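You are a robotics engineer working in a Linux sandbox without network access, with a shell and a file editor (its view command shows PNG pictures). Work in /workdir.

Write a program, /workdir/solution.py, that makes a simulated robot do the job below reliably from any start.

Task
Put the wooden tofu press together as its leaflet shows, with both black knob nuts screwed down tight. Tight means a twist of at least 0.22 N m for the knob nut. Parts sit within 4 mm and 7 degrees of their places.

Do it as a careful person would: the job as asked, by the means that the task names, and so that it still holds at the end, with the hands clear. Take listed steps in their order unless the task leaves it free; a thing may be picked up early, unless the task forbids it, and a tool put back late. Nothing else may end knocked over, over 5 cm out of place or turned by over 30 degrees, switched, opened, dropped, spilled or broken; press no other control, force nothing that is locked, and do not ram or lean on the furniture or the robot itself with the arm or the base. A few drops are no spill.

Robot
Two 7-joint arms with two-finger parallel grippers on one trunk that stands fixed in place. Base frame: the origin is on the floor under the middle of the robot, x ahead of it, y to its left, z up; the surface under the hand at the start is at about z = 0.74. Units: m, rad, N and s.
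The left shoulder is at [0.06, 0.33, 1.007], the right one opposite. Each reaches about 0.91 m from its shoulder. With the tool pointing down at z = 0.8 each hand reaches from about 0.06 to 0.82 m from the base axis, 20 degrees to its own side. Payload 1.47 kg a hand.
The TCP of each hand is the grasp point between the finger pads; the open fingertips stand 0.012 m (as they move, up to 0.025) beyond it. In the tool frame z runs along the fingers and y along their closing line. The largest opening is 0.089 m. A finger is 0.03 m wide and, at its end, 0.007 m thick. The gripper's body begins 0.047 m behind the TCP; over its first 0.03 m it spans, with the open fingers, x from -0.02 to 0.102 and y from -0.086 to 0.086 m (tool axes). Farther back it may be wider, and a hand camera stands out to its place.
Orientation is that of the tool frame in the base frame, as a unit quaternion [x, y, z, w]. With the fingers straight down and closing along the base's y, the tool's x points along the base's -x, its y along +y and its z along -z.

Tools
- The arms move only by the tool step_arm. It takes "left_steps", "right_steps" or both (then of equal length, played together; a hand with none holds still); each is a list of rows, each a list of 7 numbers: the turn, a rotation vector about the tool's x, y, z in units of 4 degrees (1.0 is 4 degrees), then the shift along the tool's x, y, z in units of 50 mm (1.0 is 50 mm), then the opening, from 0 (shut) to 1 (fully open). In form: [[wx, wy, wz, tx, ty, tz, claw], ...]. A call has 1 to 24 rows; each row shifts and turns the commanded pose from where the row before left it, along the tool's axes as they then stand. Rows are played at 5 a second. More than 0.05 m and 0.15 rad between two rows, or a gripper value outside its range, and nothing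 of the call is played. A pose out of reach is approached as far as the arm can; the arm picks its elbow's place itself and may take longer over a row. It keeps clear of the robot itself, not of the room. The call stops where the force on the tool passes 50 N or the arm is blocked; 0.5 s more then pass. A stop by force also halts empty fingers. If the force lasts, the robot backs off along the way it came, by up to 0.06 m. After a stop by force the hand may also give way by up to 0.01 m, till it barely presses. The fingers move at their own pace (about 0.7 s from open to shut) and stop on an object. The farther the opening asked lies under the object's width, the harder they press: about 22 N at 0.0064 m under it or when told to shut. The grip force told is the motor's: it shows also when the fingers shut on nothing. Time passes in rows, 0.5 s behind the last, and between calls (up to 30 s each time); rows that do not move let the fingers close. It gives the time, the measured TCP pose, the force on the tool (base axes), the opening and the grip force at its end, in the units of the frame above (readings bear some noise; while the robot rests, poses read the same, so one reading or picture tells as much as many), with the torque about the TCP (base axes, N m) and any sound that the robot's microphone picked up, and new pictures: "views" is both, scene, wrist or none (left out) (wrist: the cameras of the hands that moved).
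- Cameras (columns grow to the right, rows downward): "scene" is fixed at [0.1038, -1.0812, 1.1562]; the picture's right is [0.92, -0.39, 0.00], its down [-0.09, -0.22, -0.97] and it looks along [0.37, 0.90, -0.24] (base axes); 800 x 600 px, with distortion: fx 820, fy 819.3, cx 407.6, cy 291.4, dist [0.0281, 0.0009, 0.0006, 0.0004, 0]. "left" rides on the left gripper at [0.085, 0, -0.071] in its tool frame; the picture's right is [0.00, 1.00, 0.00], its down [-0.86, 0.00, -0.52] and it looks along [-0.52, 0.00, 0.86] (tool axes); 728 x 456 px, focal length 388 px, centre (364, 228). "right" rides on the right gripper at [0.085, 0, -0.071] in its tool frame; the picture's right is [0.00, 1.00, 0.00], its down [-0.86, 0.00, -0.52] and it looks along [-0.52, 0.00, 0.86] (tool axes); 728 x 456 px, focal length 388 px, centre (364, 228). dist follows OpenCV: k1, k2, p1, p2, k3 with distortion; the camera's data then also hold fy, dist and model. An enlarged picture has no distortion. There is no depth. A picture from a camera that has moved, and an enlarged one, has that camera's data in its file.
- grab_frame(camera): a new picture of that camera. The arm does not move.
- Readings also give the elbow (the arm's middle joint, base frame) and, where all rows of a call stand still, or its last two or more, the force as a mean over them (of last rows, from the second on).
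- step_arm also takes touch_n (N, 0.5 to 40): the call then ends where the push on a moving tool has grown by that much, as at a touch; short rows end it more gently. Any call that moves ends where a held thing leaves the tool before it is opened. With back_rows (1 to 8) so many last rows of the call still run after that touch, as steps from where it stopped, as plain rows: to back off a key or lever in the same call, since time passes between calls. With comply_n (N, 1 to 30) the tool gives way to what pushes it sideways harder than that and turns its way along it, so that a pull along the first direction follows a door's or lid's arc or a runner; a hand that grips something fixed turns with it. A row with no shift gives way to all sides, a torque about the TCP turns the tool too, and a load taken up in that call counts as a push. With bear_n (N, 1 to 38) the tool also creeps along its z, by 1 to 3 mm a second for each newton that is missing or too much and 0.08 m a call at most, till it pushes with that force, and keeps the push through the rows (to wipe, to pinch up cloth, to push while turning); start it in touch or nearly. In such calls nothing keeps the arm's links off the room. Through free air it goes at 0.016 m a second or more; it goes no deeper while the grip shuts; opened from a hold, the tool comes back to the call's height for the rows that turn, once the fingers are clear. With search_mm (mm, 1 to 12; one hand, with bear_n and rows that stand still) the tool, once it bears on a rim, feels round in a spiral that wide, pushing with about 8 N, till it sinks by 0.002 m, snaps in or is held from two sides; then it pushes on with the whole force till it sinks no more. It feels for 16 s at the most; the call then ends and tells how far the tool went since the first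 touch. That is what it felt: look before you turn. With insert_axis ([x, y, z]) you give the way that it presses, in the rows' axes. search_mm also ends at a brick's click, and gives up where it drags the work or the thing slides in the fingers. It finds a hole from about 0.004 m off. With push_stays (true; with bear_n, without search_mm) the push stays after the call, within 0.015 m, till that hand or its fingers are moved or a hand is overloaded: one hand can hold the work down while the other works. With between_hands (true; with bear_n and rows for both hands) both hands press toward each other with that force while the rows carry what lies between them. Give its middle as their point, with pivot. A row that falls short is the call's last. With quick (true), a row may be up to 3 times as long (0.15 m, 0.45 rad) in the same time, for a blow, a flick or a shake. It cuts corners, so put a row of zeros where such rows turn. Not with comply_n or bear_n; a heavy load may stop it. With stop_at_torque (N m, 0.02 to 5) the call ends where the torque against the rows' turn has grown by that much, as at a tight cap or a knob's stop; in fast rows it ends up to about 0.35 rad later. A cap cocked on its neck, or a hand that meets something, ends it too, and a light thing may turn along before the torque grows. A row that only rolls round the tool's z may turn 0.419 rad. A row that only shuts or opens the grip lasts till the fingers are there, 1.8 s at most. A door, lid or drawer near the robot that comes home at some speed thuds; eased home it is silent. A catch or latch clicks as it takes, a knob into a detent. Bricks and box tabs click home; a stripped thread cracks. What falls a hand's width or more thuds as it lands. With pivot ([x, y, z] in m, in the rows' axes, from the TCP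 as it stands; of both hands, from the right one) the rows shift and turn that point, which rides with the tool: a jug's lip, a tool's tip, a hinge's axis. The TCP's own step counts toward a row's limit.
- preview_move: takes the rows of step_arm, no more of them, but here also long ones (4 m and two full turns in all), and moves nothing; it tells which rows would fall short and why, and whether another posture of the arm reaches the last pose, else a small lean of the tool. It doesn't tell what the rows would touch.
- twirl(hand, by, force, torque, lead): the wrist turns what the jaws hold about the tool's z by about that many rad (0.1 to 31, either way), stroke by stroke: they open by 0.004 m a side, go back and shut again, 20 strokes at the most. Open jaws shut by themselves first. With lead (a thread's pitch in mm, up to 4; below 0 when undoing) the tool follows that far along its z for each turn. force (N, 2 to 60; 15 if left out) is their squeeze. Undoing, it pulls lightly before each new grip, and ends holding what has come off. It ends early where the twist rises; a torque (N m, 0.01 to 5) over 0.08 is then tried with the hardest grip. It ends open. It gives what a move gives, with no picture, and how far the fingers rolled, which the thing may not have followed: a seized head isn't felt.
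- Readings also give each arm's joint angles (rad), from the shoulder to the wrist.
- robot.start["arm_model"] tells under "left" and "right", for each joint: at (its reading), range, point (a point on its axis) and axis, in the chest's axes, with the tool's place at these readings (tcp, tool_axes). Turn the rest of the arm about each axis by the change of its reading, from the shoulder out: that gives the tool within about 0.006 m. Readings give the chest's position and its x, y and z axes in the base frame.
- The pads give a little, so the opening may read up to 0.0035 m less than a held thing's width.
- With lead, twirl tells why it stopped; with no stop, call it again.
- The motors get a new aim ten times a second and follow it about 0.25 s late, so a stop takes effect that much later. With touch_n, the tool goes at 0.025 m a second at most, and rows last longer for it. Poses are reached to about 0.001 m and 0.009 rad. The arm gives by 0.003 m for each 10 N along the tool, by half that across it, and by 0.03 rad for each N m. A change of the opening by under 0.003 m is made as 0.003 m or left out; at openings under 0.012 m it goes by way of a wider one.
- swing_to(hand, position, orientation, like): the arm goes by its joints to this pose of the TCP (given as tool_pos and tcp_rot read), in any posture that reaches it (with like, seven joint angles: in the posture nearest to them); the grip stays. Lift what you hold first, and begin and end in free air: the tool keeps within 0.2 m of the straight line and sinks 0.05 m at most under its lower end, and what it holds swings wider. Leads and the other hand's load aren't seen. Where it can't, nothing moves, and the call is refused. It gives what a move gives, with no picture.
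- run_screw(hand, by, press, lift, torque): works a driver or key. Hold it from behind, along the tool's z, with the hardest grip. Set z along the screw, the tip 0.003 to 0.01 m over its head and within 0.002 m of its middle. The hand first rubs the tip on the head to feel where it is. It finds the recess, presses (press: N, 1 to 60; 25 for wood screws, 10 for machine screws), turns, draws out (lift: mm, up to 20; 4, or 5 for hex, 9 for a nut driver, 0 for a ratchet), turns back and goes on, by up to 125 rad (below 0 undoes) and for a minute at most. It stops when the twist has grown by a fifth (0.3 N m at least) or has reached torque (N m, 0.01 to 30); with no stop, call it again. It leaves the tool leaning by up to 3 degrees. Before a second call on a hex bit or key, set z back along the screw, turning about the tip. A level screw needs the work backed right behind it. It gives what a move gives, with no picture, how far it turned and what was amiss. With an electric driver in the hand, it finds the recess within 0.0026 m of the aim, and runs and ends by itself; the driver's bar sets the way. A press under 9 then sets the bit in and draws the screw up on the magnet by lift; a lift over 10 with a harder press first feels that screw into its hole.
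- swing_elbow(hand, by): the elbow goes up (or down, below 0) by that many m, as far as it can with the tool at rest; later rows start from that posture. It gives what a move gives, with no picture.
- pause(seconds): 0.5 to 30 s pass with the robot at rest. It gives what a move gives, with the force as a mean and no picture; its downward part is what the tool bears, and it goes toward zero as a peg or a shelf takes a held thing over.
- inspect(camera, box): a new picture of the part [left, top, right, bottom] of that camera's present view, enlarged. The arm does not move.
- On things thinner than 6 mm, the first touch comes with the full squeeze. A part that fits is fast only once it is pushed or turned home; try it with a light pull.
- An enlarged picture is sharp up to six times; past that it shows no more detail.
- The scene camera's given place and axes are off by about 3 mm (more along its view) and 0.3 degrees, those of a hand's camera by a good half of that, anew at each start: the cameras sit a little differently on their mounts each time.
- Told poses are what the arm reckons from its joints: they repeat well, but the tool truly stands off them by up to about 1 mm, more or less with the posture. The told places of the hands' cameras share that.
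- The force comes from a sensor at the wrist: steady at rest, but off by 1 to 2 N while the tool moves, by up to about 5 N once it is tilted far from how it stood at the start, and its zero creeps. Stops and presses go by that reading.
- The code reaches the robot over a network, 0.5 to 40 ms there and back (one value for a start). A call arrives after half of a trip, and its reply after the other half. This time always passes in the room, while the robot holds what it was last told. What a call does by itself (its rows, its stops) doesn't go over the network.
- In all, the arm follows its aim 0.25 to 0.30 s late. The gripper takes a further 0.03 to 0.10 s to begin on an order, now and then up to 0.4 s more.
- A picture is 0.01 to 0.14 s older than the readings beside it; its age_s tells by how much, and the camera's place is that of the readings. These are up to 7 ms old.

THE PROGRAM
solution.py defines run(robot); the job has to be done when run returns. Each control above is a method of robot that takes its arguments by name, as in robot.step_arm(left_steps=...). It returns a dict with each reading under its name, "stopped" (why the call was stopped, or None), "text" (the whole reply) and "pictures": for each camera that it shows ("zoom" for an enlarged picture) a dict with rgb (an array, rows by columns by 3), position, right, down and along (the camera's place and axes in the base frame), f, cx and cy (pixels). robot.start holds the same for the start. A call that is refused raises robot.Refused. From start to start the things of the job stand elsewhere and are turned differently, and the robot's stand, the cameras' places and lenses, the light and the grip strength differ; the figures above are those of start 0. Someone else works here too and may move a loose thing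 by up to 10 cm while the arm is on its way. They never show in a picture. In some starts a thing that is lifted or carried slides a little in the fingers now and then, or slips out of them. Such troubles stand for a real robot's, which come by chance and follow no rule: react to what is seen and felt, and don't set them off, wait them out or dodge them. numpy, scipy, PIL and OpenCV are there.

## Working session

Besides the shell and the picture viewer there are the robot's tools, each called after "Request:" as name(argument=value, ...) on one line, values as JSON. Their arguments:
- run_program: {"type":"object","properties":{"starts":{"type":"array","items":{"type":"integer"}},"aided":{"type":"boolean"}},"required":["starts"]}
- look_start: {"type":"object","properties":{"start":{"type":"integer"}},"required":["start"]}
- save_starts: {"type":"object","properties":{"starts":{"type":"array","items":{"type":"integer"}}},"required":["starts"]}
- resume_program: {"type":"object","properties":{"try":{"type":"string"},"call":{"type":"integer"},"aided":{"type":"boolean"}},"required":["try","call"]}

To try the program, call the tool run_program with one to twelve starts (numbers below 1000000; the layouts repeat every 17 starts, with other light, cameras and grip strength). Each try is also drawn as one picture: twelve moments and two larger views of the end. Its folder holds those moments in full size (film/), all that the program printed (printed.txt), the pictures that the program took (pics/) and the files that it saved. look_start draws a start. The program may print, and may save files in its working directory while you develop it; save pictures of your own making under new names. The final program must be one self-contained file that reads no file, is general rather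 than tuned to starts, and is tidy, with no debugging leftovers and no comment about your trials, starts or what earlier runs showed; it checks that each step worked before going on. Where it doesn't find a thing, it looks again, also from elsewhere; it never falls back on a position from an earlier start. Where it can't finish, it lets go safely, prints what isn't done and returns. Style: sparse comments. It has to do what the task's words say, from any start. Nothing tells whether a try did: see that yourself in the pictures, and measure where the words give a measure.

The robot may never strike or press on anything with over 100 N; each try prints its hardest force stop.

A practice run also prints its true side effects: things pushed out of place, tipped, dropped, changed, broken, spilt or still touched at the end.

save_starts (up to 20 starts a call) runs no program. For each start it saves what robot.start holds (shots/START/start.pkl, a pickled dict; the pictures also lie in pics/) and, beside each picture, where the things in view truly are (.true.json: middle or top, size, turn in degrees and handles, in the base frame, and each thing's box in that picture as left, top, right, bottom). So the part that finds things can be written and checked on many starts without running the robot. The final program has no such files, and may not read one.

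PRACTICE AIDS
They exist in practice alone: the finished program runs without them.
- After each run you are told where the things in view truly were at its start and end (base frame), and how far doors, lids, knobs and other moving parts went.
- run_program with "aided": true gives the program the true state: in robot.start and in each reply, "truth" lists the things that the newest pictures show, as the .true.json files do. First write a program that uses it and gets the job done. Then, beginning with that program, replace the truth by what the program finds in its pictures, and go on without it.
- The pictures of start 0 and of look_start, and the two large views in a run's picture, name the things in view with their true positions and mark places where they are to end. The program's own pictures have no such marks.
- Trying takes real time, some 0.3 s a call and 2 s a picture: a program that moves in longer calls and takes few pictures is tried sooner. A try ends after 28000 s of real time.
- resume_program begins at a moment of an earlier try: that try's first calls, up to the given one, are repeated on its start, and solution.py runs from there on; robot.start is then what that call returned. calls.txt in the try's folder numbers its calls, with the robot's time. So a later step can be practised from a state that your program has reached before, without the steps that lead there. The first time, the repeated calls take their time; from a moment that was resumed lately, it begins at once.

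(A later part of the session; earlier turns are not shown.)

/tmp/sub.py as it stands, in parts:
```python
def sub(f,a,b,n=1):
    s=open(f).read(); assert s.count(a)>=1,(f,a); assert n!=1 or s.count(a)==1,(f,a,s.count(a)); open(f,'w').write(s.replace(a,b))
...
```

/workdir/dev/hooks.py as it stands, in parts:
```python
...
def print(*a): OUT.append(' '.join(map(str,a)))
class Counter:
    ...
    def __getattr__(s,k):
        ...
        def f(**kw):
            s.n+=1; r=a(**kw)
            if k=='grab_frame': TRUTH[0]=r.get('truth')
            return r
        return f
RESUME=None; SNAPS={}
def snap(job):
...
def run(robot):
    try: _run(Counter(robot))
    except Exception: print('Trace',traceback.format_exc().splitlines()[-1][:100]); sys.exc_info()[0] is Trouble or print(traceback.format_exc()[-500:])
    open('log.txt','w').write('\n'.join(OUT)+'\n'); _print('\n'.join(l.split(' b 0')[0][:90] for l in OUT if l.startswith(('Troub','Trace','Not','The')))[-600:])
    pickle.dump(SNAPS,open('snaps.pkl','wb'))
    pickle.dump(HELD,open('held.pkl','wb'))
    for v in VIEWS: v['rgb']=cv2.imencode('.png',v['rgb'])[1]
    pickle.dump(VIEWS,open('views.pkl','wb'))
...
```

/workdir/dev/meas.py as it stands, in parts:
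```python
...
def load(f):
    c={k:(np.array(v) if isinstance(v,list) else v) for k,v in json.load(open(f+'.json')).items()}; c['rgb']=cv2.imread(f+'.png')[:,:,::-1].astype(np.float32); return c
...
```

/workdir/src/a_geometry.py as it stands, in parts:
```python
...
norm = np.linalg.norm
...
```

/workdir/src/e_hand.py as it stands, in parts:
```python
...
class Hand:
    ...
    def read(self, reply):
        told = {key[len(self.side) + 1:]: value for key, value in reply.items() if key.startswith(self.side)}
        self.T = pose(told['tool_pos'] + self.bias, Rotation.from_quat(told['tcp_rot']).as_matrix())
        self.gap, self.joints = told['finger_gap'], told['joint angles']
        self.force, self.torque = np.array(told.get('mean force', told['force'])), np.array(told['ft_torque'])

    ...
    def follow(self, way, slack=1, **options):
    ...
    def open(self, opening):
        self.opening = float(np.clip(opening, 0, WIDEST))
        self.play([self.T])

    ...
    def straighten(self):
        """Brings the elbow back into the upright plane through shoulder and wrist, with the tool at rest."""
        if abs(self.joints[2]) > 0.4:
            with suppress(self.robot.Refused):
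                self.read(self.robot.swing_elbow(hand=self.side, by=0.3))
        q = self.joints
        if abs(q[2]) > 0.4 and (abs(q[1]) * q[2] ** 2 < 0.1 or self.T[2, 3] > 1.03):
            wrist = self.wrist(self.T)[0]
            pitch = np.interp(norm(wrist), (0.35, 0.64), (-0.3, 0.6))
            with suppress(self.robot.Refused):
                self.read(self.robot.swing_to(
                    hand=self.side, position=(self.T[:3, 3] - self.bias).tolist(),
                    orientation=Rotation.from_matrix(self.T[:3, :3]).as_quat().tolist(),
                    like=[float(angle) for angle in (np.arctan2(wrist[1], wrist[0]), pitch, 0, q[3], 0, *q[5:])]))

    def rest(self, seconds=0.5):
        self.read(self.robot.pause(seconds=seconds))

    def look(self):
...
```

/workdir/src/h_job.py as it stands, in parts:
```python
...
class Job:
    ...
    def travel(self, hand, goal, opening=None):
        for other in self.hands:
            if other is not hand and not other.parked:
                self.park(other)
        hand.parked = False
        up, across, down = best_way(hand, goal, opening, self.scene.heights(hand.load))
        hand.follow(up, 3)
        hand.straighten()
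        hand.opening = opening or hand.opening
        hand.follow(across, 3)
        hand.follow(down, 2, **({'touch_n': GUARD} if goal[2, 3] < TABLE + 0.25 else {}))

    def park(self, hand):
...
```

```bash
cd /workdir; cat src/g_scene.py src/c_fit.py
```

```text
# ---------------------------------------------------------------- what stands where

FREE = (0.02, 0.02, 0.01, 0.03, 0.03, 0.3)
SLIDING = (0.01, 0.01, 0.003, 0.004, 0.004, 0.1)
SEATED = (2 * MM, 2 * MM, 3 * MM, 0.03, 0.03, 0.03)
RESTING = (0.02, 0.02, 1.5 * MM, 0.002, 0.002, 0.5)
CERTAIN, SURE, LIKELY, FAINT = 0.82, 0.74, 0.58, 0.42


class Thing:
    """seat: its place on the base, once it is in; lost: it has to be looked for; found: it has been, from close by."""

    def __init__(self, kind, T, found=False):
        self.kind, self.T, self.found = kind, T, found
        self.seat, self.tight, self.lost = None, False, False

    @property
    def middle(self):
        return apply(self.T, self.kind.middle)


def calibrate(hand, views, base):
    """Finds how the camera sits on the hand from pictures of the base taken all round."""
    for _ in range(2):
        fits = [(view, fit(BASE.shape, base, [view], (), FREE, (5, 2.5, 1.2, 0.7))) for view in views]
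        seen = [(view.tool, inv(view.tool @ hand.camera_fix) @ f.T) for view, f in fits if f.score > 0.6]
        if len(seen) < 3:
            raise Trouble('the base is not clear in the pictures')

        def misfit(x):
            errors = [inv(base @ flat_pose(*x[6:], 0)) @ tool @ nudge(x[:6]) @ T for tool, T in seen]
            errors = [np.r_[E[:3, 3] / (0.35 * MM), turn_vector(E[:3, :3]) / (0.08 * DEG)] for E in errors]
            return np.concatenate([*errors, x[:3] / (2 * MM), x[3:6] / 0.003])

        x = least_squares(misfit, np.zeros(9), x_scale=MM).x
        hand.camera_fix, base = nudge(x[:6]), base @ flat_pose(*x[6:], 0)
    return base


def settled(kind, T, rest):
    """The pose rest, slid and turned along the table to where T is."""
    spin = 0 if kind.round and abs(rest[2, 2]) > 0.9 else spin_of(T[:3, :3] @ rest[:3, :3].T)
    middle = apply(rest, kind.middle)
    return shifted(swung(rest, middle, Z * spin), (apply(T, kind.middle) - middle) * (1, 1, 0))


def squared(kind, T, within):
    """T with one of its axes set plumb, if that takes less than the angle given."""
    if kind.round:
        T = T @ about(Z, np.arctan2(T[2, 1], T[2, 0]) / DEG)
    up = max((*T[:3, :3].T, *-T[:3, :3].T), key=lambda axis: axis[2])
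    angle = np.arccos(min(up[2], 1))
    return swung(T, apply(T, kind.middle), unit(np.cross(up, Z)) * angle) if angle < within else T


def lowest(kind, T):
    return apply(T, kind.shape.skin)[:, 2].min()


def fallen(kind, T):
    """Where a part that is let go at T comes to rest: one that leans falls upright over its lowest edge."""
    if not 0.4 < T[2, 2] < 0.99:
        return T
    skin = apply(T, kind.shape.skin)
    return swung(T, skin[skin[:, 2].argmin()], unit(np.cross(T[:3, 2], Z)) * np.arccos(T[2, 2]))


def levelled(kind, T):
    """T set right down on the table or a holder, if it nearly lies there."""
    T = squared(kind, T, 3 * DEG)
    drop = min(TABLE + np.array([0, 9, RACK_TOP]) * MM - lowest(kind, T), key=abs)
    return shifted(T, drop * Z) if drop > -3 * MM else T


class Scene:
    def __init__(self):
        self.things, self.base, self.leaflet, self.holders = [], None, [], []
        self.clutter, self.area, self.bare = np.zeros((3, *MAP.size), np.uint8)

    def of(self, kind):
        return [thing for thing in self.things if thing.kind is kind]

    def seated(self, kind):
        return [thing for thing in self.of(kind) if thing.seat is not None]

    def wanting(self):
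        return [kind for kind in STEPS if len(self.seated(kind)) < kind.count]

    def free_seats(self, kind):
        return {k: seat for k, seat in enumerate(kind.seats) if k not in [thing.seat for thing in self.of(kind)]}

    def shapes(self, *without):
        return [(thing.kind.shape, thing.T) for thing in self.things if thing not in without]

    def bulk(self, *without):
        return self.shapes(*without) + self.leaflet

    def heights(self, *without):
        return Heights(self.bulk(*without) + self.holders, self.clutter)

    def occluders(self, thing, T):
        near = [(shape, S) for shape, S in self.shapes(thing) if norm(S[:2, 3] - T[:2, 3]) < 0.3]
        racked = thing.kind in (SIDE, END) and T[2, 2] > 0.99 and abs(T[2, 3] - TABLE - thing.kind.floor) < 3 * MM
        return near + [(SLOT, T)] * int(racked)

    def fit(self, thing, views, T, loose=RESTING, **options):
        """Fits the thing near T. loose holds for level axes through its middle."""
        frame = pose(apply(T, thing.kind.middle), turn(Z * spin_of(T)))
        within = inv(frame) @ T
        found = fit(Group([(thing.kind.shape, within)]), frame, views, self.occluders(thing, T), loose, **options)
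        return found._replace(T=found.T @ within)

    def move_base(self, T):
        before, self.base.T = self.base.T, flat_pose(*T[:2, 3], yaw_of(T))
        for thing in self.things:
            if thing.seat is not None:
                thing.T = self.base.T @ inv(before) @ thing.T

    def press(self):
        """The base and all that stands on it as one shape, and those things."""
        members = [t for t in self.things if t is self.base or t.seat is not None and t.kind is not NUT]
        return Group([(thing.kind.shape, inv(self.base.T) @ thing.T) for thing in members]), members

    def follow_press(self, views):
        """Finds the base again by all that stands on it. Gives its pose as these pictures show it."""
        press, members = self.press()
        known, whole = self.base.T, Fit(None, -1, 0)
        for x, y in itertools.product((0, -9 * MM, 9 * MM, -18 * MM, 18 * MM), (0, -9 * MM, 9 * MM)):
            if whole.score < SURE:
                found = fit(press, known @ pose((x, y, 0)), views, self.shapes(*members), SLIDING, (5, 2.5, 1.2))
                whole = max(whole, found, key=lambda f: f.score)
        self.move_base(whole.T)
        base = self.fit(self.base, views, whole.T, (MM, MM, 1.5 * MM, 0.003, 0.003, 0.01), reaches=(2.5, 1.2), scan=2)
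        self.note('base', whole.score, base.score, base.seen)
        self.move_base(base.T if base.score > LIKELY else known)
        if base.score <= LIKELY:
            raise Trouble('the base is not where it was seen')
        return base.T

    def seat_of(self, kind, T):
        """The seat that a part at T is in, or None."""
        leeway = {END: 7, NUT: 8}.get(kind, 4) * MM
        for k, seat in enumerate(kind.seats):
            off = inv(self.base.T @ seat) @ T
            shift = apply(off, kind.middle) - kind.middle + 4 * MM * Z * (kind is NUT)
            tipped = min(np.arccos(np.clip(off[2, 2] * twin[2, 2], -1, 1)) for twin in kind.twins)
            turned = 0 if kind.folds > 2 else min(apart(off, twin)[1] for twin in kind.twins)
            level = abs(off[2, 0]) * kind.half[0] < 3.5 * MM
            if norm(shift[:2]) < 4 * MM and abs(shift[2]) < leeway and max(tipped, turned) < 0.1 and level:
                return k
        return None

    def misplaced(self, things, views):
        """Those of the things that the pictures don't show in their seats, with their fits. A side board may lean."""
        try:
            change = self.follow_press(views) @ inv(self.base.T)
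        except Trouble:
            change = np.eye(4)
        for thing in things:
            T = change @ thing.T
            found = self.fit(thing, views, T, SEATED, scan=3)
            for lean in (11, 15, 19) * (thing.kind is SIDE):
                leaning = self.fit(thing, views, swung(T, apply(T, -5 * MM * Y), T[:3, 0] * lean * DEG), SEATED, scan=3)
                found = leaning if leaning.score > found.score + 0.08 else found
            self.note('seated', thing, found, T)
            if found.score < LIKELY or self.seat_of(thing.kind, inv(change) @ found.T) != thing.seat:
                yield thing, found._replace(T=inv(change) @ found.T)

    def merit(self, thing, views, T):
        """How surely the pictures show the thing at T."""
        kind, others, rated = thing.kind, self.occluders(thing, T), []
        for view in views:
            way = view.camera[:3, 3] - apply(T, kind.middle)
            seen = len(visible_edges(view, kind.shape, T, others)[0])
            rated.append((seen * (seen > 30) * unit(way)[2] ** 4 / norm(way) ** 3, view))
        rated = [pair for pair in sorted(rated, key=first, reverse=True)[:3] if pair[0] > 0]
        if not rated:
            return 0.0
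        weights, views = zip(*rated)
        fits = [self.fit(thing, [view], T, [1.5 * MM] * 3 + [0.006] * 3, reaches=(3, 1.5, 0.7)) for view in views]
        merit = np.average([f.score for f in fits], weights=weights)
        merit -= 0.5 * max(0.5 - colour_match(kind, T, views, others), 0)
        return merit - 0.5 * max(0.8 - bare_round(kind.shape, T, views, self.bulk(thing)), 0)

    def collides(self, thing, T):
        skin = thing.kind.shape.skin
        return any(shape.holds(apply(inv(S) @ T, skin), -3 * MM) for shape, S in self.shapes(thing))

    def refined(self, thing, views, T):
        """Merit and pose of the thing, slid and turned along the table from T."""
        kind, found = thing.kind, []
        for guess in (T, swung(T, apply(T, kind.middle), Z * np.pi))[:1 + (kind is SIDE and T[2, 2] > 0.99)]:
            fitted = self.fit(thing, views, guess, scan=3 * (len(views) == 1)).T
            found.append((self.merit(thing, views, fitted), settled(kind, fitted, guess)))
        return max(found, key=first)

    def candidates(self, kind, views):
        """Merits and poses of the places where the pictures may show such a part as it is laid out, the best first."""
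        guesses = Search(views, WORK, self.bulk()).best(kind, pose((TABLE + kind.floor) * Z), yaw_range(kind), kind.count + 3)
        return sorted((self.refined(Thing(kind, None), views, T) for _, T in guesses), key=first, reverse=True)

    def guesses(self, kind, views, grid, count):
        """Poses that the edges in the pictures suggest for a part that stands, or for a round one that lies."""
        search, lying = Search(views, grid, self.bulk()), pose((TABLE + kind.half[0]) * Z) @ about(Y, 90)
        found = search.best(kind, pose((TABLE + kind.floor) * Z), yaw_range(kind), count)
        return [T for _, T in found + (search.best(kind, lying, yaw_range(kind, False), count) if kind.round else [])]

    def spots(self, kind, views):
        """Where a part may be, and how likely that is."""
        likely = Evidence(kind, views, Grid(0.3, 0.92, -0.5, 0.52, 5 * MM), self).likely(5, (0.06, np.pi))
        rated = [self.refined(Thing(kind, None), views, T) for T in self.guesses(kind, views, WORK, 3)]
        found = [(score, apply(T, kind.middle)) for score, T in likely + [(2 * merit - 1, T) for merit, T in rated]]
        return [(score, spot) for score, spot in found if score > 0.15 and self.bare[MAP.cells(spot)]]

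    def locate(self, kind, views, spot):
        """Merit and pose of a part near the spot, however it lies."""
        bounds = np.repeat(spot[:2], 2) + (-0.15, 0.15, -0.15, 0.15)
        evidence = Evidence(kind, views, Grid(*bounds, 3 * MM), self)
        thing, loose, found = Thing(kind, None), [0.006] * 3 + [0.2] * 3, [(0.0, None)]
        heights = self.heights()

        def afloat(T):
            return np.interp(heights.air_under(apply(T, kind.shape.skin)), (2.5 * MM, 10 * MM), (0, 0.3))

        guesses = [T for _, T in evidence.likely(10, (7 * MM, 0.2))] + self.guesses(kind, views, Grid(*bounds), 2)
        guesses = [self.fit(thing, views, T, loose, reaches=(8, 4, 2)) for T in guesses]
        fits = [max((self.fit(thing, views, guess.T @ twin, loose, reaches=(5, 2.5, 1.2, 0.8)) for twin in kind.lookalikes),
                    key=lambda f: weight(f) - afloat(f.T) * f.seen) for guess in sorted(guesses, key=weight)[-5:]]
        fits += [self.fit(thing, views, self.base.T @ seat, SEATED, scan=3) for seat in self.free_seats(kind).values()
                 if norm(apply(self.base.T, seat[:3, 3])[:2] - spot[:2]) < 0.08]
        for fitted in fits:
            T = levelled(kind, fitted.T)
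            if apply(T, kind.middle)[0] > 0.3 and (not self.collides(thing, T) or self.seat_of(kind, T) in self.free_seats(kind)):
                colour = evidence.rate(np.array([T @ pose(kind.middle)]))[0]
                merit = min(self.merit(thing, views, T), fitted.score + 0.1)
                found.append((merit + 0.2 * min(colour, 0.5) - afloat(fitted.T), T))
        return max(found, key=first)

    def find_leaflet(self, views):
        behind = apply(self.base.T, BASE.shape.skin)[:, 0].max()
        search = Search(views, Grid(behind - 0.04, behind + 0.2, -0.35, 0.45), self.shapes())
        guesses = search.best(LEAFLET, pose(TABLE * Z), np.arange(-110, -69) * DEG, 5)
        loose = (0.02, 0.02, 1.5 * MM, 0.02, 0.02, 0.5)
        T = max((fit(LEAFLET.shape, T, views, self.shapes(), loose, (8, 4, 2)) for _, T in guesses), key=lambda f: f.score).T
        self.leaflet = [(LEAFLET_BULK, flat_pose(*T[:2, 3], yaw_of(T)))]

    def find_holders(self, views):
        search = Search(views, WORK)
        for kind in HOLDERS:
            guesses = [T for _, T in search.best(kind, pose(TABLE * Z), yaw_range(kind), 4)]
            guesses += [flat_pose(*thing.T[:2, 3], yaw_of(thing.T)) for thing in self.of(SIDE) if thing.seat is None]
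            merit, T = max((self.refined(Thing(kind, None), views, T) for T in guesses), key=first)
            self.note('holders', merit)
            if merit > (LIKELY if any(shape is kind.shape for shape, _ in self.holders) else FAINT):
                self.holders = [(shape, S) for shape, S in self.holders if shape is not kind.shape] + [(kind.shape, T)]

    def map_table(self, views):
        """Marks the area between the parts, the bare top round it, and the coloured things that are not parts."""
        MAP.fill(self.area, np.vstack([apply(T, shape.skin) for shape, T in self.shapes() + self.holders]), 1)
        odd, grey, seen = 0, 0, 0
        for view in views:
            image, valid = MAP.warp(view, TABLE + 0.006, self.bulk() + self.holders, 5)
            off = np.abs(tints(image) - view.hand.table_tint)
            odd = odd + (valid & (off[..., :2] > (0.2, 0.09)).any(2))
            grey, seen = grey + (valid & (off < (0.06, 0.04, 0.5)).all(2)), seen + valid
        clutter = cv2.morphologyEx((odd > 0.6 * seen).astype(np.uint8), cv2.MORPH_OPEN, np.ones((3, 3)))
        self.clutter = cv2.dilate(cv2.morphologyEx(clutter, cv2.MORPH_CLOSE, np.ones((13, 13))), np.ones((5, 5)))
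        patches = ndimage.label(ndimage.binary_opening((grey > 0.5 * seen) | (self.area > 0), iterations=6))[0]
        top = ndimage.binary_fill_holes(patches == np.bincount(patches[self.area > 0]).argmax())
        self.bare = top & (self.clutter == 0) | (self.area > 0)

    def stop_overs(self, thing, rests):
        """Poses for the thing on the freest places of the table, standing as in one of the rests."""
        if not rests:
            return []
        kind, heights, places, poses = thing.kind, self.heights(thing), MAP.points(0), []
        room = ndimage.distance_transform_edt((heights.top < TABLE + MM) & (self.clutter == 0)) * MAP.step
        room = np.minimum(room, 2 * ndimage.distance_transform_edt(self.area) * MAP.step) * (places[..., 0] < 0.72)
        for _ in range(9):
            x, y, _ = spot = places[np.unravel_index(room.argmax(), room.shape)]
            room[norm(places - spot, axis=2) < 0.07] = 0
            for rest, yaw in itertools.product(rests, np.arange(0, 360, 30) * DEG):
                T = flat_pose(x, y, yaw) @ pose(-rest[:3, :3] @ kind.middle, rest[:3, :3])
                poses.append(shifted(T, (TABLE - lowest(kind, T)) * Z))
        skins = spread(np.array(poses), kind.shape.skin) + 6 * MM * Z
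        fitting = (heights.cost(skins) < 1) & self.area[MAP.cells(skins)].all(1)
        return list(itertools.compress(poses, fitting))

    def note(self, *args):
        pass

# ---------------------------------------------------------------- fitting shapes to pictures

MOUNT = pose((0.085, 0, -0.071), np.array([(0, 1, 0), (-0.85617, 0, -0.51669), (-0.51669, 0, 0.85617)]).T)
WIDTH, HEIGHT, FOCUS = 728, 456, 388
SIZE = np.array([WIDTH, HEIGHT])
Fit = namedtuple('Fit', 'T score seen')


class View:
    """A picture from a hand's camera."""

    def __init__(self, picture, hand):
        self.hand, self.rgb = hand, picture['rgb']
        self.f, self.centre = picture['f'], np.array([picture['cx'] - 0.5, picture['cy'] - 0.5])
        U, _, Vt = np.linalg.svd(np.stack([picture['right'], picture['down'], picture['along']], 1))
        self.tool = pose(picture['position'], U @ Vt) @ inv(MOUNT)
        self.fingers = fingers_shape(round(hand.gap, 3))
        self.blurs = {}

    @property
    def camera(self):
        return self.tool @ self.hand.camera_fix @ MOUNT

    def moved(self, T):
        """The same picture in a world that is moved by T."""
        view = copy.copy(self)
        view.tool = T @ self.tool
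        return view

    def project(self, points):
        local = apply(inv(self.camera), points)
        depth = np.maximum(local[..., 2], 0.01)
        return self.centre + self.f * local[..., :2] / depth[..., None], depth

    def table_points(self):
        """Where each pixel's ray meets the table."""
        pixels = np.moveaxis(np.indices(self.rgb.shape[:2])[::-1], 0, -1)
        rays = np.dstack([(pixels - self.centre) / self.f, np.ones(self.rgb.shape[:2])]) @ self.camera[:3, :3].T
        return self.camera[:3, 3] + rays * (self.camera[2, 3] - TABLE) / np.maximum(-rays[..., 2:], 0.01)

    def blurred(self, sigma):
        sigma = 2 ** (round(2 * np.log2(max(sigma, 1))) / 2)
        if sigma not in self.blurs:
            self.blurs[sigma] = cv2.GaussianBlur(np.log(self.rgb.astype(np.float32) + 25), (0, 0), sigma)
        return self.blurs[sigma], sigma

    def shows(self, points, others=()):
        pixels, _ = self.project(points)
        shown = np.all((pixels > 3) & (pixels < np.array(self.rgb.shape[1::-1]) - 4), 1)
        for shape, T, grown in [(self.fingers, self.tool, 1.5 * MM)] + [(s, T, -0.3 * MM) for s, T in others]:
            local = inv(T)
            shown[shown] = ~shape.hides(apply(local, self.camera[:3, 3]), apply(local, points[shown]), grown)
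        return shown


def weight(found):
    """Ranks fits that show more or less of a shape."""
    return (found.score - 0.5) * found.seen


def sample(image, pixels):
    pixels = np.asarray(pixels, np.float32)
    return cv2.remap(image, pixels[..., 0], pixels[..., 1], cv2.INTER_LINEAR, borderMode=cv2.BORDER_REPLICATE)


def visible_edges(view, shape, T, others):
    points, tangents = shape.edges(apply(inv(T), view.camera[:3, 3]))
    shown = view.shows(apply(T, points), [(shape, T), *others])
    return points[shown], tangents[shown]


def edge_matches(view, T, points, tangents, reach, sharp):
    """Colour steps within reach of each edge point: offsets, strengths and how a nudge of T changes them."""
    pixels, depth = view.project(apply(T, points))
    along = (view.project(apply(T, points + 1e-4 * tangents))[0] - pixels) / 1e-4
    scale = view.f / depth
    keep = norm(along, axis=1) > 0.25 * scale
    if not keep.any():
        return None
    points, pixels, along, scale = points[keep], pixels[keep], unit(along[keep]), scale[keep]
    normal = along[:, ::-1] * (1, -1)
    span, n = np.maximum(reach * scale, 3), 32 if sharp else 16
    image, sigma = view.blurred(1 if sharp else np.median(span) / 7)
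    steps = np.arange(-n, n + 1) / n
    line = pixels[:, None] + normal[:, None] * (span[:, None] * steps)[..., None]
    colour = sum(sample(image, line + (along * k * 0.5 * MM * scale[:, None])[:, None]) for k in (-1, 0, 1)) / 3
    slope = norm(colour[:, 2:] - colour[:, :-2], axis=2) * (0.5 * n * max(sigma, 1.3) / span)[:, None]
    before, here, after = slope[:, :-2], slope[:, 1:-1], slope[:, 2:]
    peak = (here > before) & (here >= after)
    part = np.where(peak, 0.5 * (before - after) / np.minimum(before - 2 * here + after, -1e-9), 0)
    offsets = (steps[2:-2] + part / n) * (span / scale)[:, None]
    strengths = peak * here ** 2 / (here ** 2 + 0.04 ** 2)
    best = np.argsort(-strengths, axis=1)[:, :6]
    moves = [view.project(apply(T @ nudge(1e-5 * e), points))[0] - pixels for e in np.eye(6)]
    rates = np.stack([(move * normal).sum(1) / scale for move in moves], 1) / 1e-5
    return np.take_along_axis(offsets, best, 1), np.take_along_axis(strengths, best, 1), rates, 1 / scale


def fit(shape, T, views, others, loose, reaches=(5, 2.5, 1.2), scan=0, guess=None):
    """The pose near T that lays the shape's edges on those in the pictures.

    loose: spread of T in its own axes. reaches: how far each round looks for edges, in mm. scan: a further round
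    tries shifts of up to so many mm, which tells the shape's edges from others that run beside them.
    """
    start, loose, T = T, np.array(loose), T if guess is None else guess
    rounds = [(reach, False) for reach in reaches] + [(scan, True), (0.7, False), (0.35, False)] * (scan > 0)
    for reach, wide in rounds:
        reach *= MM
        found = [edge_matches(v, T, *visible_edges(v, shape, T, others), reach, wide) for v in views]
        found = [f for f in found if f is not None]
        if not found:
            return Fit(start, 0.0, 0)
        offsets, strengths, rates, pixel = map(np.concatenate, zip(*found))
        rates = rates * loose
        so_far = np.r_[(inv(start) @ T)[:3, 3], turn_vector(start[:3, :3].T @ T[:3, :3])] / loose
        tries, sigmas = np.zeros((1, 6)), reach * np.array([0.6, 0.5, 0.4, 0.3, 0.25, 0.2, 0.2])
        if wide:
            ways = np.vstack([np.linalg.svd(rates.T @ rates)[2], np.eye(6)])
            ways /= np.abs(ways @ rates.T).max(1, keepdims=True) + 1e-9
            tries = np.vstack([tries, *(ways * by for by in np.arange(0.25 * MM - reach, reach, 0.5 * MM))])
            tries, sigmas = tries[norm(tries + so_far, axis=1) < norm(so_far) + 5], np.array([0.4, 0.3, 0.2, 0.2]) * MM
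        for sigma in sigmas:
            sigma = np.maximum(sigma, 0.6 * pixel)
            w = strengths * np.exp(-0.5 * np.square((offsets - (tries @ rates.T)[..., None]) / sigma[:, None]))
            total = w.sum(2)
            target = (w * offsets).sum(2) / (total + 1e-9)
            trust = total / (total + 0.3) / (2 * sigma) ** 2
            weight = rates.T @ (rates * trust[..., None]) + np.eye(6)
            tries = np.linalg.solve(weight, ((trust * target) @ rates - so_far)[..., None])[..., 0]
        best = tries[np.argmax(np.log(w.max(2) + 0.3).sum(1) / 4 - np.square(tries + so_far).sum(1) / 2)]
        T = T @ nudge(best * loose)
    near = np.abs(offsets - (rates @ best)[:, None]) < np.maximum(reach / 2, 0.8 * pixel)[:, None]
    return Fit(T, float((strengths * near).max(1).mean()), len(offsets))
```

```bash
cd /workdir; for r in 044_start7 044_start16 043_start15 043_start16 043_start19 043_start22; do echo $r; grep -E 'swing' runs/$r/calls.txt | awk '{printf "%s:%s ", $1, substr($4,7,2)}'; echo; done; cat dev/res.sh; cat /tmp/sub.py; cat /tmp/d.py
```

```text
044_start7
19:el 37:el 56:el 57:to 78:el 132:el 155:el 166:el 182:el 183:to 194:el 216:el 217:to 222:el 223:to 234:el 254:el 265:el 287:el 
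044_start16
19:el 37:el 56:el 57:to 78:el 125:el 172:el 183:el 204:el 205:to 250:el 280:el 336:el 337:to 374:el 375:to 386:el 423:el 511:el 516:el 517:to 536:el 537:to 542:el 546:el 
043_start15
4:el 5:to 17:el 18:to 39:el 55:el 56:to 70:el 71:to 77:el 83:el 154:el 177:el 264:el 265:to 328:el 329:to 400:el 401:to 422:el 423:to 454:el 461:el 462:to 575:el 685:el 
043_start16
18:el 36:el 65:el 76:el 159:el 160:to 171:el 186:el 332:el 333:to 344:el 345:to 359:el 360:to 386:el 416:el 438:el 439:to 569:el 570:to 614:el 647:el 648:to 686:el 687:to 695:el 703:el 766:el 767:to 938:el 939:to 950:el 951:to 962:el 963:to 1087:el 1088:to 1110:el 1111:to 
043_start19
18:el 19:to 31:el 32:to 39:el 55:el 56:to 70:el 76:el 82:el 127:el 148:el 149:to 159:el 160:to 223:el 224:to 236:el 237:to 241:el 242:to 253:el 254:to 317:el 318:to 428:el 429:to 433:el 434:to 445:el 446:to 458:el 581:el 607:el 684:el 720:el 721:to 729:el 730:to 738:el 752:el 803:el 809:el 917:el 922:el 923:to 966:el 967:to 987:el 997:el 998:to 1099:el 1100:to 1107:el 1108:to 
043_start22
18:el 19:to 31:el 32:to 39:el 55:el 56:to 70:el 76:el 82:el 92:el 93:to 207:el 208:to 246:el 247:to 253:el 292:el 293:to 348:el 403:el 404:to 438:el 439:to 449:el 450:to 827:el 828:to 
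#!/bin/bash
cd /workdir; r=$1; n=$2; shift 2; echo "RESUME=('$r',$n)" > /tmp/res.py; dev/build.sh /tmp/res.py "$@"
def sub(f,a,b,n=1):
    s=open(f).read(); assert s.count(a)>=1,(f,a); assert n!=1 or s.count(a)==1,(f,a,s.count(a)); open(f,'w').write(s.replace(a,b))
J='src/h_job.py'; H='src/e_hand.py'; P='src/f_plan.py'; S='src/g_scene.py'; B='src/b_parts.py'; W='src/g_wrench.py'; D='src/d_find.py'; F='src/c_fit.py'; A='src/a_geometry.py'; K='dev/hooks.py'
DROPS.update({'side board':[(.22,25),None],'end board':[(.2,25),(.08,-25)],'sleeve':[.2,(.15,20)],'knob nut':[.2,(.2,35)],'lid':[(.2,35)]}); ATTEMPTS=14
```

```bash
cd /workdir; cat > /tmp/e.py <<'EOF'
exec(open('/tmp/sub.py').read())
sub(K,"""            if k=='grab_frame': TRUTH[0]=r.get('truth')
""","""            if k=='grab_frame': TRUTH[0]=r.get('truth')
            side=kw.get('hand') or next((x[:-6] for x in kw if x.endswith('_steps')),None)
            if side: JOINTS.append(f"{s.n} {k} {side} {np.array(r[side+'_tool_pos']).round(2)} {np.round(r[side+'_joint angles'],2)}")
""")
sub(K,"RESUME=None; SNAPS={}","RESUME=None; SNAPS={}; JOINTS=[]")
sub(K,"    pickle.dump(SNAPS,open('snaps.pkl','wb'))\n","    pickle.dump(SNAPS,open('snaps.pkl','wb')); open('joints.txt','w').write('\\n'.join(JOINTS)+'\\n')\n")
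EOF
python3 /tmp/e.py; echo 'ATTEMPTS=1' > /tmp/one.py; dev/res.sh 044_start7 177 /tmp/one.py
```

```text
2205 solution.py
```

Request:
resume_program(try="044_start7", call=177)

```text
start 7: the program ran to its end; ended at 510 s after 117 calls; force stops 0; side effects: none; picture: runs/045_start7/film.png
truly, at the start (base frame, m): tofu press base middle [0.703, 0.058, 0.811], turned -113.0 degrees; ribbed drain board middle [0.512, 0.337, 0.749], turned -101.0 degrees; grooved side board middle [0.725, 0.309, 0.779], turned -87.0 degrees; end board middle [0.679, 0.256, 0.774], turned -87.0 degrees; grooved side board middle [0.773, 0.311, 0.779], turned -87.0 degrees; end board middle [0.675, 0.356, 0.774], turned -87.0 degrees; pressing lid middle [0.523, -0.17, 0.767], turned 65.0 degrees; round pressing block middle [0.886, -0.25, 0.753], turned 101.0 degrees; stop sleeve middle [0.732, -0.152, 0.79], turned 95.0 degrees; stop sleeve middle [0.738, -0.216, 0.79], turned 95.0 degrees; cross bar middle [0.547, 0.133, 0.749], turned 91.0 degrees; knob nut middle [0.611, -0.238, 0.749], turned 100.0 degrees; knob nut middle [0.77, -0.303, 0.749], turned 173.0 degrees; silver divider middle [0.617, 0.585, 0.784], turned -90.0 degrees; silver divider middle [0.652, 0.585, 0.784], turned -90.0 degrees; copper divider middle [0.687, 0.585, 0.784], turned -90.0 degrees
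truly, at the end (base frame, m): tofu press base middle [0.703, 0.058, 0.811], turned -113.0 degrees; ribbed drain board middle [0.703, 0.058, 0.768], turned 67.0 degrees; grooved side board middle [0.67, 0.071, 0.785], turned 67.0 degrees; end board middle [0.678, -0.003, 0.79], turned -23.0 degrees; grooved side board middle [0.736, 0.043, 0.785], turned -113.0 degrees; end board middle [0.728, 0.118, 0.79], turned 157.0 degrees; pressing lid middle [0.523, -0.17, 0.767], turned 65.0 degrees; round pressing block middle [0.886, -0.25, 0.753], turned 101.0 degrees; stop sleeve middle [0.732, -0.152, 0.79], turned 95.0 degrees; stop sleeve middle [0.738, -0.216, 0.79], turned 95.0 degrees; cross bar middle [0.547, 0.133, 0.749], turned 91.0 degrees; knob nut middle [0.611, -0.238, 0.749], turned 100.0 degrees; knob nut middle [0.77, -0.303, 0.749], turned 173.0 degrees; green peg stand middle [0.735, -0.184, 0.755], turned -85.0 degrees; baked mooncake middle [0.577, -0.395, 0.761], turned -100.0 degrees; green tea mooncake middle [0.667, -0.395, 0.761], turned -75.0 degrees
truly, parts that move: red gift box left wall top turns from 90 (shut) to 0 (open) degrees: 0 at the start, 0 to 0 on the way, 0 at the end
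Trouble: the left arm did not get through (None)
Not done: 1 lid to put in, 1 pressing block to put in, 2 sleeve to put in, 1 cross bar to
```

```bash
cd /workdir; grep left runs/045_start7/joints.txt | grep -v pause | sed -E 's/  */ /g' | awk '{k=$4 $5 $6 $7 $8 $9 $10; if (k!=p) print; p=k}' | head -60
```

```text
180 step_arm left [0.58 0.35 1.11] [-0. 0.26 -0.06 1.28 0.05 1.68 0.47]
181 step_arm left [0.36 0.54 1.11] [-0.42 -0.31 -0.48 2. 0.47 1.61 1.27]
225 swing_to left [0.36 0.54 1.11] [ 0.29 -0.6 -0.96 2.02 0.16 1.48 1.57]
226 step_arm left [0.55 0.37 1.11] [ 1.48 -0.61 -1.38 1.7 -0.14 1.36 -0.03]
227 step_arm left [0.68 0.26 1.11] [ 2.54 -0.93 -1.72 0.85 -0.57 1.71 -1.13]
228 step_arm left [0.68 0.26 0.87] [ 2.26 -1.16 -1.8 1.51 -0.74 1.16 -1.1 ]
231 step_arm left [0.68 0.27 0.84] [ 2.26 -1.2 -1.84 1.52 -0.77 1.12 -1.12]
232 step_arm left [0.68 0.27 0.81] [ 2.28 -1.24 -1.88 1.52 -0.8 1.08 -1.12]
234 step_arm left [0.68 0.27 0.84] [ 2.27 -1.2 -1.84 1.51 -0.77 1.13 -1.11]
235 step_arm left [0.68 0.27 0.89] [ 2.26 -1.14 -1.78 1.47 -0.72 1.22 -1.11]
236 swing_elbow left [0.68 0.27 0.9 ] [ 2.82 -0.61 -2.76 1.51 0.26 1.06 -1.66]
237 step_arm left [0.66 0.01 0.89] [ 3.06 -0.64 -2.47 1.67 -0.71 0.6 0.52]
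238 step_arm left [0.66 0.01 0.9 ] [ 3.04 -0.65 -2.44 1.67 -0.74 0.61 0.54]
245 step_arm left [0.67 0. 0.89] [ 3.05 -0.7 -2.41 1.62 -0.83 0.64 0.62]
248 step_arm left [0.67 0. 0.89] [ 3.02 -0.72 -2.38 1.62 -0.84 0.64 0.61]
249 step_arm left [0.67 0. 0.88] [ 2.97 -0.77 -2.3 1.62 -0.94 0.67 0.66]
250 step_arm left [0.67 0. 0.87] [ 2.95 -0.8 -2.26 1.62 -1. 0.68 0.69]
251 step_arm left [0.67 0. 0.84] [ 2.94 -0.89 -2.24 1.61 -1.12 0.67 0.76]
253 step_arm left [0.67 0. 0.87] [ 2.91 -0.85 -2.19 1.61 -1.08 0.72 0.72]
256 step_arm left [0.67 0. 0.91] [ 2.88 -0.81 -2.12 1.59 -1.02 0.79 0.68]
257 swing_elbow left [0.67 0. 0.91] [ 2.99 -0.7 -2.32 1.61 -0.82 0.69 0.59]
258 step_arm left [0.67 0.27 0.91] [ 2.81 -0.71 -2.32 1.44 -0.9 1.38 1.79]
259 step_arm left [0.67 0.34 0.91] [ 2.81 -0.75 -2.39 1.35 -0.97 1.51 2.16]
260 step_arm left [0.68 0.34 0.87] [ 2.79 -0.83 -2.35 1.37 -1.05 1.5 2.22]
263 step_arm left [0.67 0.34 0.84] [ 2.78 -0.86 -2.36 1.4 -1.08 1.44 2.26]
264 step_arm left [0.68 0.34 0.81] [ 2.78 -0.92 -2.37 1.41 -1.11 1.41 2.29]
266 step_arm left [0.67 0.34 0.84] [ 2.76 -0.87 -2.34 1.4 -1.08 1.45 2.25]
267 step_arm left [0.67 0.34 0.9 ] [ 2.77 -0.8 -2.33 1.36 -1.03 1.52 2.19]
268 swing_elbow left [0.67 0.34 0.9 ] [ 2.96 -0.7 -2.65 1.38 -0.82 1.4 2.11]
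269 step_arm left [0.63 0.19 0.9 ] [ 2.43 -0.53 -2.05 1.97 -0.91 0.76 1.04]
270 step_arm left [0.71 0.12 0.9 ] [ 2.59 -0.83 -2.08 1.72 -1.13 0.62 0.58]
278 step_arm left [0.72 0.12 0.89] [ 2.61 -0.87 -2.1 1.67 -1.13 0.64 0.55]
281 step_arm left [0.72 0.12 0.88] [ 2.62 -0.87 -2.11 1.67 -1.14 0.63 0.56]
282 step_arm left [0.72 0.12 0.88] [ 2.62 -0.88 -2.12 1.68 -1.15 0.62 0.57]
283 step_arm left [0.72 0.12 0.84] [ 2.66 -0.91 -2.2 1.68 -1.2 0.55 0.61]
285 step_arm left [0.72 0.12 0.87] [ 2.63 -0.87 -2.13 1.68 -1.14 0.61 0.57]
288 step_arm left [0.72 0.12 0.92] [ 2.58 -0.82 -2.04 1.66 -1.06 0.69 0.51]
289 swing_elbow left [0.72 0.12 0.92] [ 3.02 -0.53 -2.66 1.72 -0.36 0.44 0.12]
290 step_arm left [ 0.57 -0.1 0.92] [ 3.06 -1.2 -1.61 1.35 -1.34 1.48 0.82]
291 step_arm left [ 0.57 -0.1 0.92] [ 3.06 -1.19 -1.61 1.35 -1.34 1.48 0.82]
292 step_arm left [ 0.57 -0.09 0.93] [ 3.06 -1.18 -1.61 1.34 -1.33 1.5 0.82]
293 step_arm left [ 0.57 -0.09 0.94] [ 3.06 -1.17 -1.6 1.34 -1.33 1.5 0.82]
294 step_arm left [ 0.57 -0.09 0.95] [ 3.06 -1.16 -1.6 1.33 -1.32 1.51 0.82]
```

```bash
cd /workdir; cat > /tmp/e.py <<'EOF'
exec(open('/tmp/sub.py').read())
sub(H,'''        q = self.joints
        if abs(q[2]) > 0.4 and (abs(q[1]) * q[2] ** 2 < 0.1 or self.T[2, 3] > 1.03):
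            wrist = self.wrist(self.T)[0]
            pitch = np.interp(norm(wrist), (0.35, 0.64), (-0.3, 0.6))
            with suppress(self.robot.Refused):
                self.read(self.robot.swing_to(
                    hand=self.side, position=(self.T[:3, 3] - self.bias).tolist(),
                    orientation=Rotation.from_matrix(self.T[:3, :3]).as_quat().tolist(),
                    like=[float(angle) for angle in (np.arctan2(wrist[1], wrist[0]), pitch, 0, q[3], 0, *q[5:])]))
''','''        q = self.joints
        if abs(q[2]) > 0.4 and (abs(q[1]) * q[2] ** 2 < 0.1 or self.T[2, 3] > 1.03):
            self.swing_to(self.T)

    def swing_to(self, T):
        """Goes to T by the joints, with the elbow on top."""
        wrist, _, roll = self.wrist(T)
        pitch, bend = (np.interp(norm(wrist), (0.35, 0.64), ends) for ends in ((-0.3, 0.6), (2.1, 0.7)))
        like = np.array([-np.arctan2(wrist[1], wrist[0]), pitch, 0, bend, 0, self.joints[5], self.spin * roll])
        with suppress(self.robot.Refused):
            self.read(self.robot.swing_to(hand=self.side, position=(T[:3, 3] - self.bias).tolist(), like=like.tolist(),
                                          orientation=Rotation.from_matrix(T[:3, :3]).as_quat().tolist()))
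''')
sub(J,'''        hand.follow(across, 3)
''','''        hand.follow(across, 3)
        hand.straighten()
''')
EOF
python3 /tmp/e.py; python3 - <<'EOF'
import pickle,numpy as np,glob
for f in sorted(glob.glob('/workdir/shots/*/start.pkl'))[:40]:
    s=pickle.load(open(f,'rb'))
    print(f.split('/')[-2],[ (np.round(s['arm_model'][k]['axis'][0],2).tolist(), np.round(s[k+'_joint angles'],1).tolist()) for k in ('left','right')])
EOF
echo 'ATTEMPTS=1
Job.tighten=lambda self,nut: None' > /tmp/one.py; dev/res.sh 044_start7 177 /tmp/one.py
```

```text
0 [([0.0, 0.0, -1.0], [0.7, -0.3, -0.2, 2.1, -0.1, 1.3, -2.7]), ([0.0, 0.0, 1.0], [1.4, -0.5, -0.9, 2.2, -0.4, 1.3, -2.4])]
1 [([0.0, 0.0, -1.0], [0.5, -0.1, 0.0, 1.9, 0.0, 1.3, -2.6]), ([0.0, 0.0, 1.0], [1.6, -0.8, -0.9, 2.0, -0.6, 1.7, -2.4])]
10 [([0.0, 0.0, -1.0], [0.7, -0.4, -0.3, 2.2, -0.1, 1.4, -2.7]), ([0.0, 0.0, 1.0], [1.4, -0.5, -0.9, 2.2, -0.4, 1.3, -2.4])]
11 [([0.0, 0.0, -1.0], [1.3, -0.4, -1.1, 2.0, -0.4, 1.3, -2.8]), ([0.0, 0.0, 1.0], [0.8, -0.3, -0.2, 2.1, -0.1, 1.4, -2.5])]
12 [([0.0, 0.0, -1.0], [0.7, -0.2, -0.2, 2.1, -0.1, 1.3, -2.7]), ([0.0, 0.0, 1.0], [1.5, -0.5, -0.8, 2.0, -0.3, 1.5, -2.4])]
13 [([0.0, 0.0, -1.0], [0.7, -0.2, -0.2, 2.2, -0.1, 1.2, -2.7]), ([0.0, 0.0, 1.0], [1.4, -0.5, -0.8, 2.2, -0.4, 1.4, -2.4])]
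14 [([0.0, 0.0, -1.0], [0.4, 0.1, 0.2, 1.7, -0.0, 1.3, -2.5]), ([0.0, 0.0, 1.0], [1.0, -0.8, -0.6, 2.2, -0.4, 1.6, -2.6])]
15 [([0.0, 0.0, -1.0], [2.1, -0.6, -1.7, 1.8, -0.6, 1.3, -2.6]), ([0.0, 0.0, 1.0], [0.9, -0.3, -0.2, 2.1, -0.1, 1.4, -2.5])]
16 [([0.0, 0.0, -1.0], [0.8, -0.2, -0.3, 2.1, -0.0, 1.3, -2.6]), ([0.0, 0.0, 1.0], [1.4, -0.6, -0.8, 2.1, -0.4, 1.5, -2.4])]
2 [([0.0, 0.0, -1.0], [0.7, -0.1, -0.2, 2.0, -0.0, 1.3, -2.6]), ([0.0, 0.0, 1.0], [1.4, -0.6, -0.8, 2.1, -0.4, 1.5, -2.4])]
3 [([0.0, 0.0, -1.0], [1.4, -0.5, -1.0, 2.2, -0.4, 1.2, -2.6]), ([0.0, 0.0, 1.0], [2.0, -0.7, -1.6, 1.8, -0.7, 1.4, -2.6])]
4 [([0.0, 0.0, -1.0], [0.7, -0.2, -0.2, 2.0, -0.1, 1.4, -2.7]), ([0.0, 0.0, 1.0], [1.5, -0.4, -0.8, 2.0, -0.3, 1.5, -2.4])]
5 [([0.0, 0.0, -1.0], [0.7, -0.2, -0.2, 2.1, -0.0, 1.2, -2.7]), ([0.0, 0.0, 1.0], [1.4, -0.4, -0.9, 2.1, -0.3, 1.3, -2.5])]
6 [([0.0, 0.0, -1.0], [0.7, -0.3, -0.2, 2.0, -0.1, 1.4, -2.7]), ([0.0, 0.0, 1.0], [1.5, -0.3, -0.9, 2.1, -0.3, 1.3, -2.5])]
7 [([0.0, 0.0, -1.0], [-0.6, 0.1, -0.1, 1.8, 0.0, 1.2, 2.5]), ([0.0, 0.0, 1.0], [1.4, -0.4, -0.9, 2.2, -0.3, 1.3, -2.4])]
8 [([0.0, 0.0, -1.0], [0.7, -0.3, -0.3, 2.1, -0.1, 1.3, -2.7]), ([0.0, 0.0, 1.0], [1.3, -0.5, -1.1, 2.2, -0.5, 1.3, -2.7])]
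9 [([0.0, 0.0, -1.0], [0.7, -0.2, -0.2, 2.2, -0.1, 1.2, -2.7]), ([0.0, 0.0, 1.0], [1.0, -0.5, -0.4, 2.1, -0.2, 1.5, -2.4])]
2210 solution.py
```

Request:
resume_program(try="044_start7", call=177, aided=true)

```text
start 7: the program ran to its end; ended at 842 s after 300 calls; force stops 0; side effects: none; picture: runs/046_start7/film.png
truly, at the start (base frame, m): tofu press base middle [0.703, 0.058, 0.811], turned -113.0 degrees; ribbed drain board middle [0.512, 0.337, 0.749], turned -101.0 degrees; grooved side board middle [0.725, 0.309, 0.779], turned -87.0 degrees; end board middle [0.679, 0.256, 0.774], turned -87.0 degrees; grooved side board middle [0.773, 0.311, 0.779], turned -87.0 degrees; end board middle [0.675, 0.356, 0.774], turned -87.0 degrees; pressing lid middle [0.523, -0.17, 0.767], turned 65.0 degrees; round pressing block middle [0.886, -0.25, 0.753], turned 101.0 degrees; stop sleeve middle [0.732, -0.152, 0.79], turned 95.0 degrees; stop sleeve middle [0.738, -0.216, 0.79], turned 95.0 degrees; cross bar middle [0.547, 0.133, 0.749], turned 91.0 degrees; knob nut middle [0.611, -0.238, 0.749], turned 100.0 degrees; knob nut middle [0.77, -0.303, 0.749], turned 173.0 degrees; silver divider middle [0.617, 0.585, 0.784], turned -90.0 degrees; silver divider middle [0.652, 0.585, 0.784], turned -90.0 degrees; copper divider middle [0.687, 0.585, 0.784], turned -90.0 degrees
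truly, at the end (base frame, m): tofu press base middle [0.704, 0.058, 0.811], turned -113.0 degrees; grooved side board middle [0.671, 0.071, 0.785], turned 67.0 degrees; end board middle [0.679, -0.003, 0.79], turned -23.0 degrees; grooved side board middle [0.737, 0.044, 0.785], turned -113.0 degrees; end board middle [0.728, 0.117, 0.79], turned -22.0 degrees; pressing lid middle [0.705, 0.058, 0.804], turned 67.0 degrees; round pressing block middle [0.705, 0.057, 0.831], turned 153.0 degrees; stop sleeve middle [0.745, 0.155, 0.804], turned 58.0 degrees; stop sleeve middle [0.663, -0.039, 0.804], turned 131.0 degrees; cross bar middle [0.517, 0.006, 0.749], turned -90.0 degrees; knob nut middle [0.611, -0.238, 0.749], turned 100.0 degrees; knob nut middle [0.77, -0.303, 0.749], turned 173.0 degrees; silver divider middle [0.617, 0.585, 0.784], turned -90.0 degrees; silver divider middle [0.652, 0.585, 0.784], turned -90.0 degrees; red gift box left wall top middle [0.585, -0.52, 0.741], turned to 0.0 degrees (shut 90.0, open 0.0); red gift box left outer wall middle [0.585, -0.551, 0.741], turned to -0.0 degrees (shut 90.0, open 0.0)
truly, parts that move: red gift box left front ear turns from 90 (shut) to 0 (open) degrees: -0 at the start, -0 to -0 on the way, -0 at the end; red gift box front wall turns from 90 (shut) to 0 (open) degrees: 0 at the start, 0 to 0 on the way, 0 at the end; red gift box left inner wall turns from 90 (shut) to 0 (open) degrees: 0 at the start, 0 to 0 on the way, 0 at the end; red gift box left wall top turns from 90 (shut) to 0 (open) degrees: 0 at the start, 0 to 0 on the way, 0 at the end; red gift box left outer wall turns from 90 (shut) to 0 (open) degrees: -0 at the start, -0 to -0 on the way, -0 at the end
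Trouble: the base is not where it was seen
Not done: 1 cross bar to put in, 2 knob nut to put in, 2 knob nut to tighten
```

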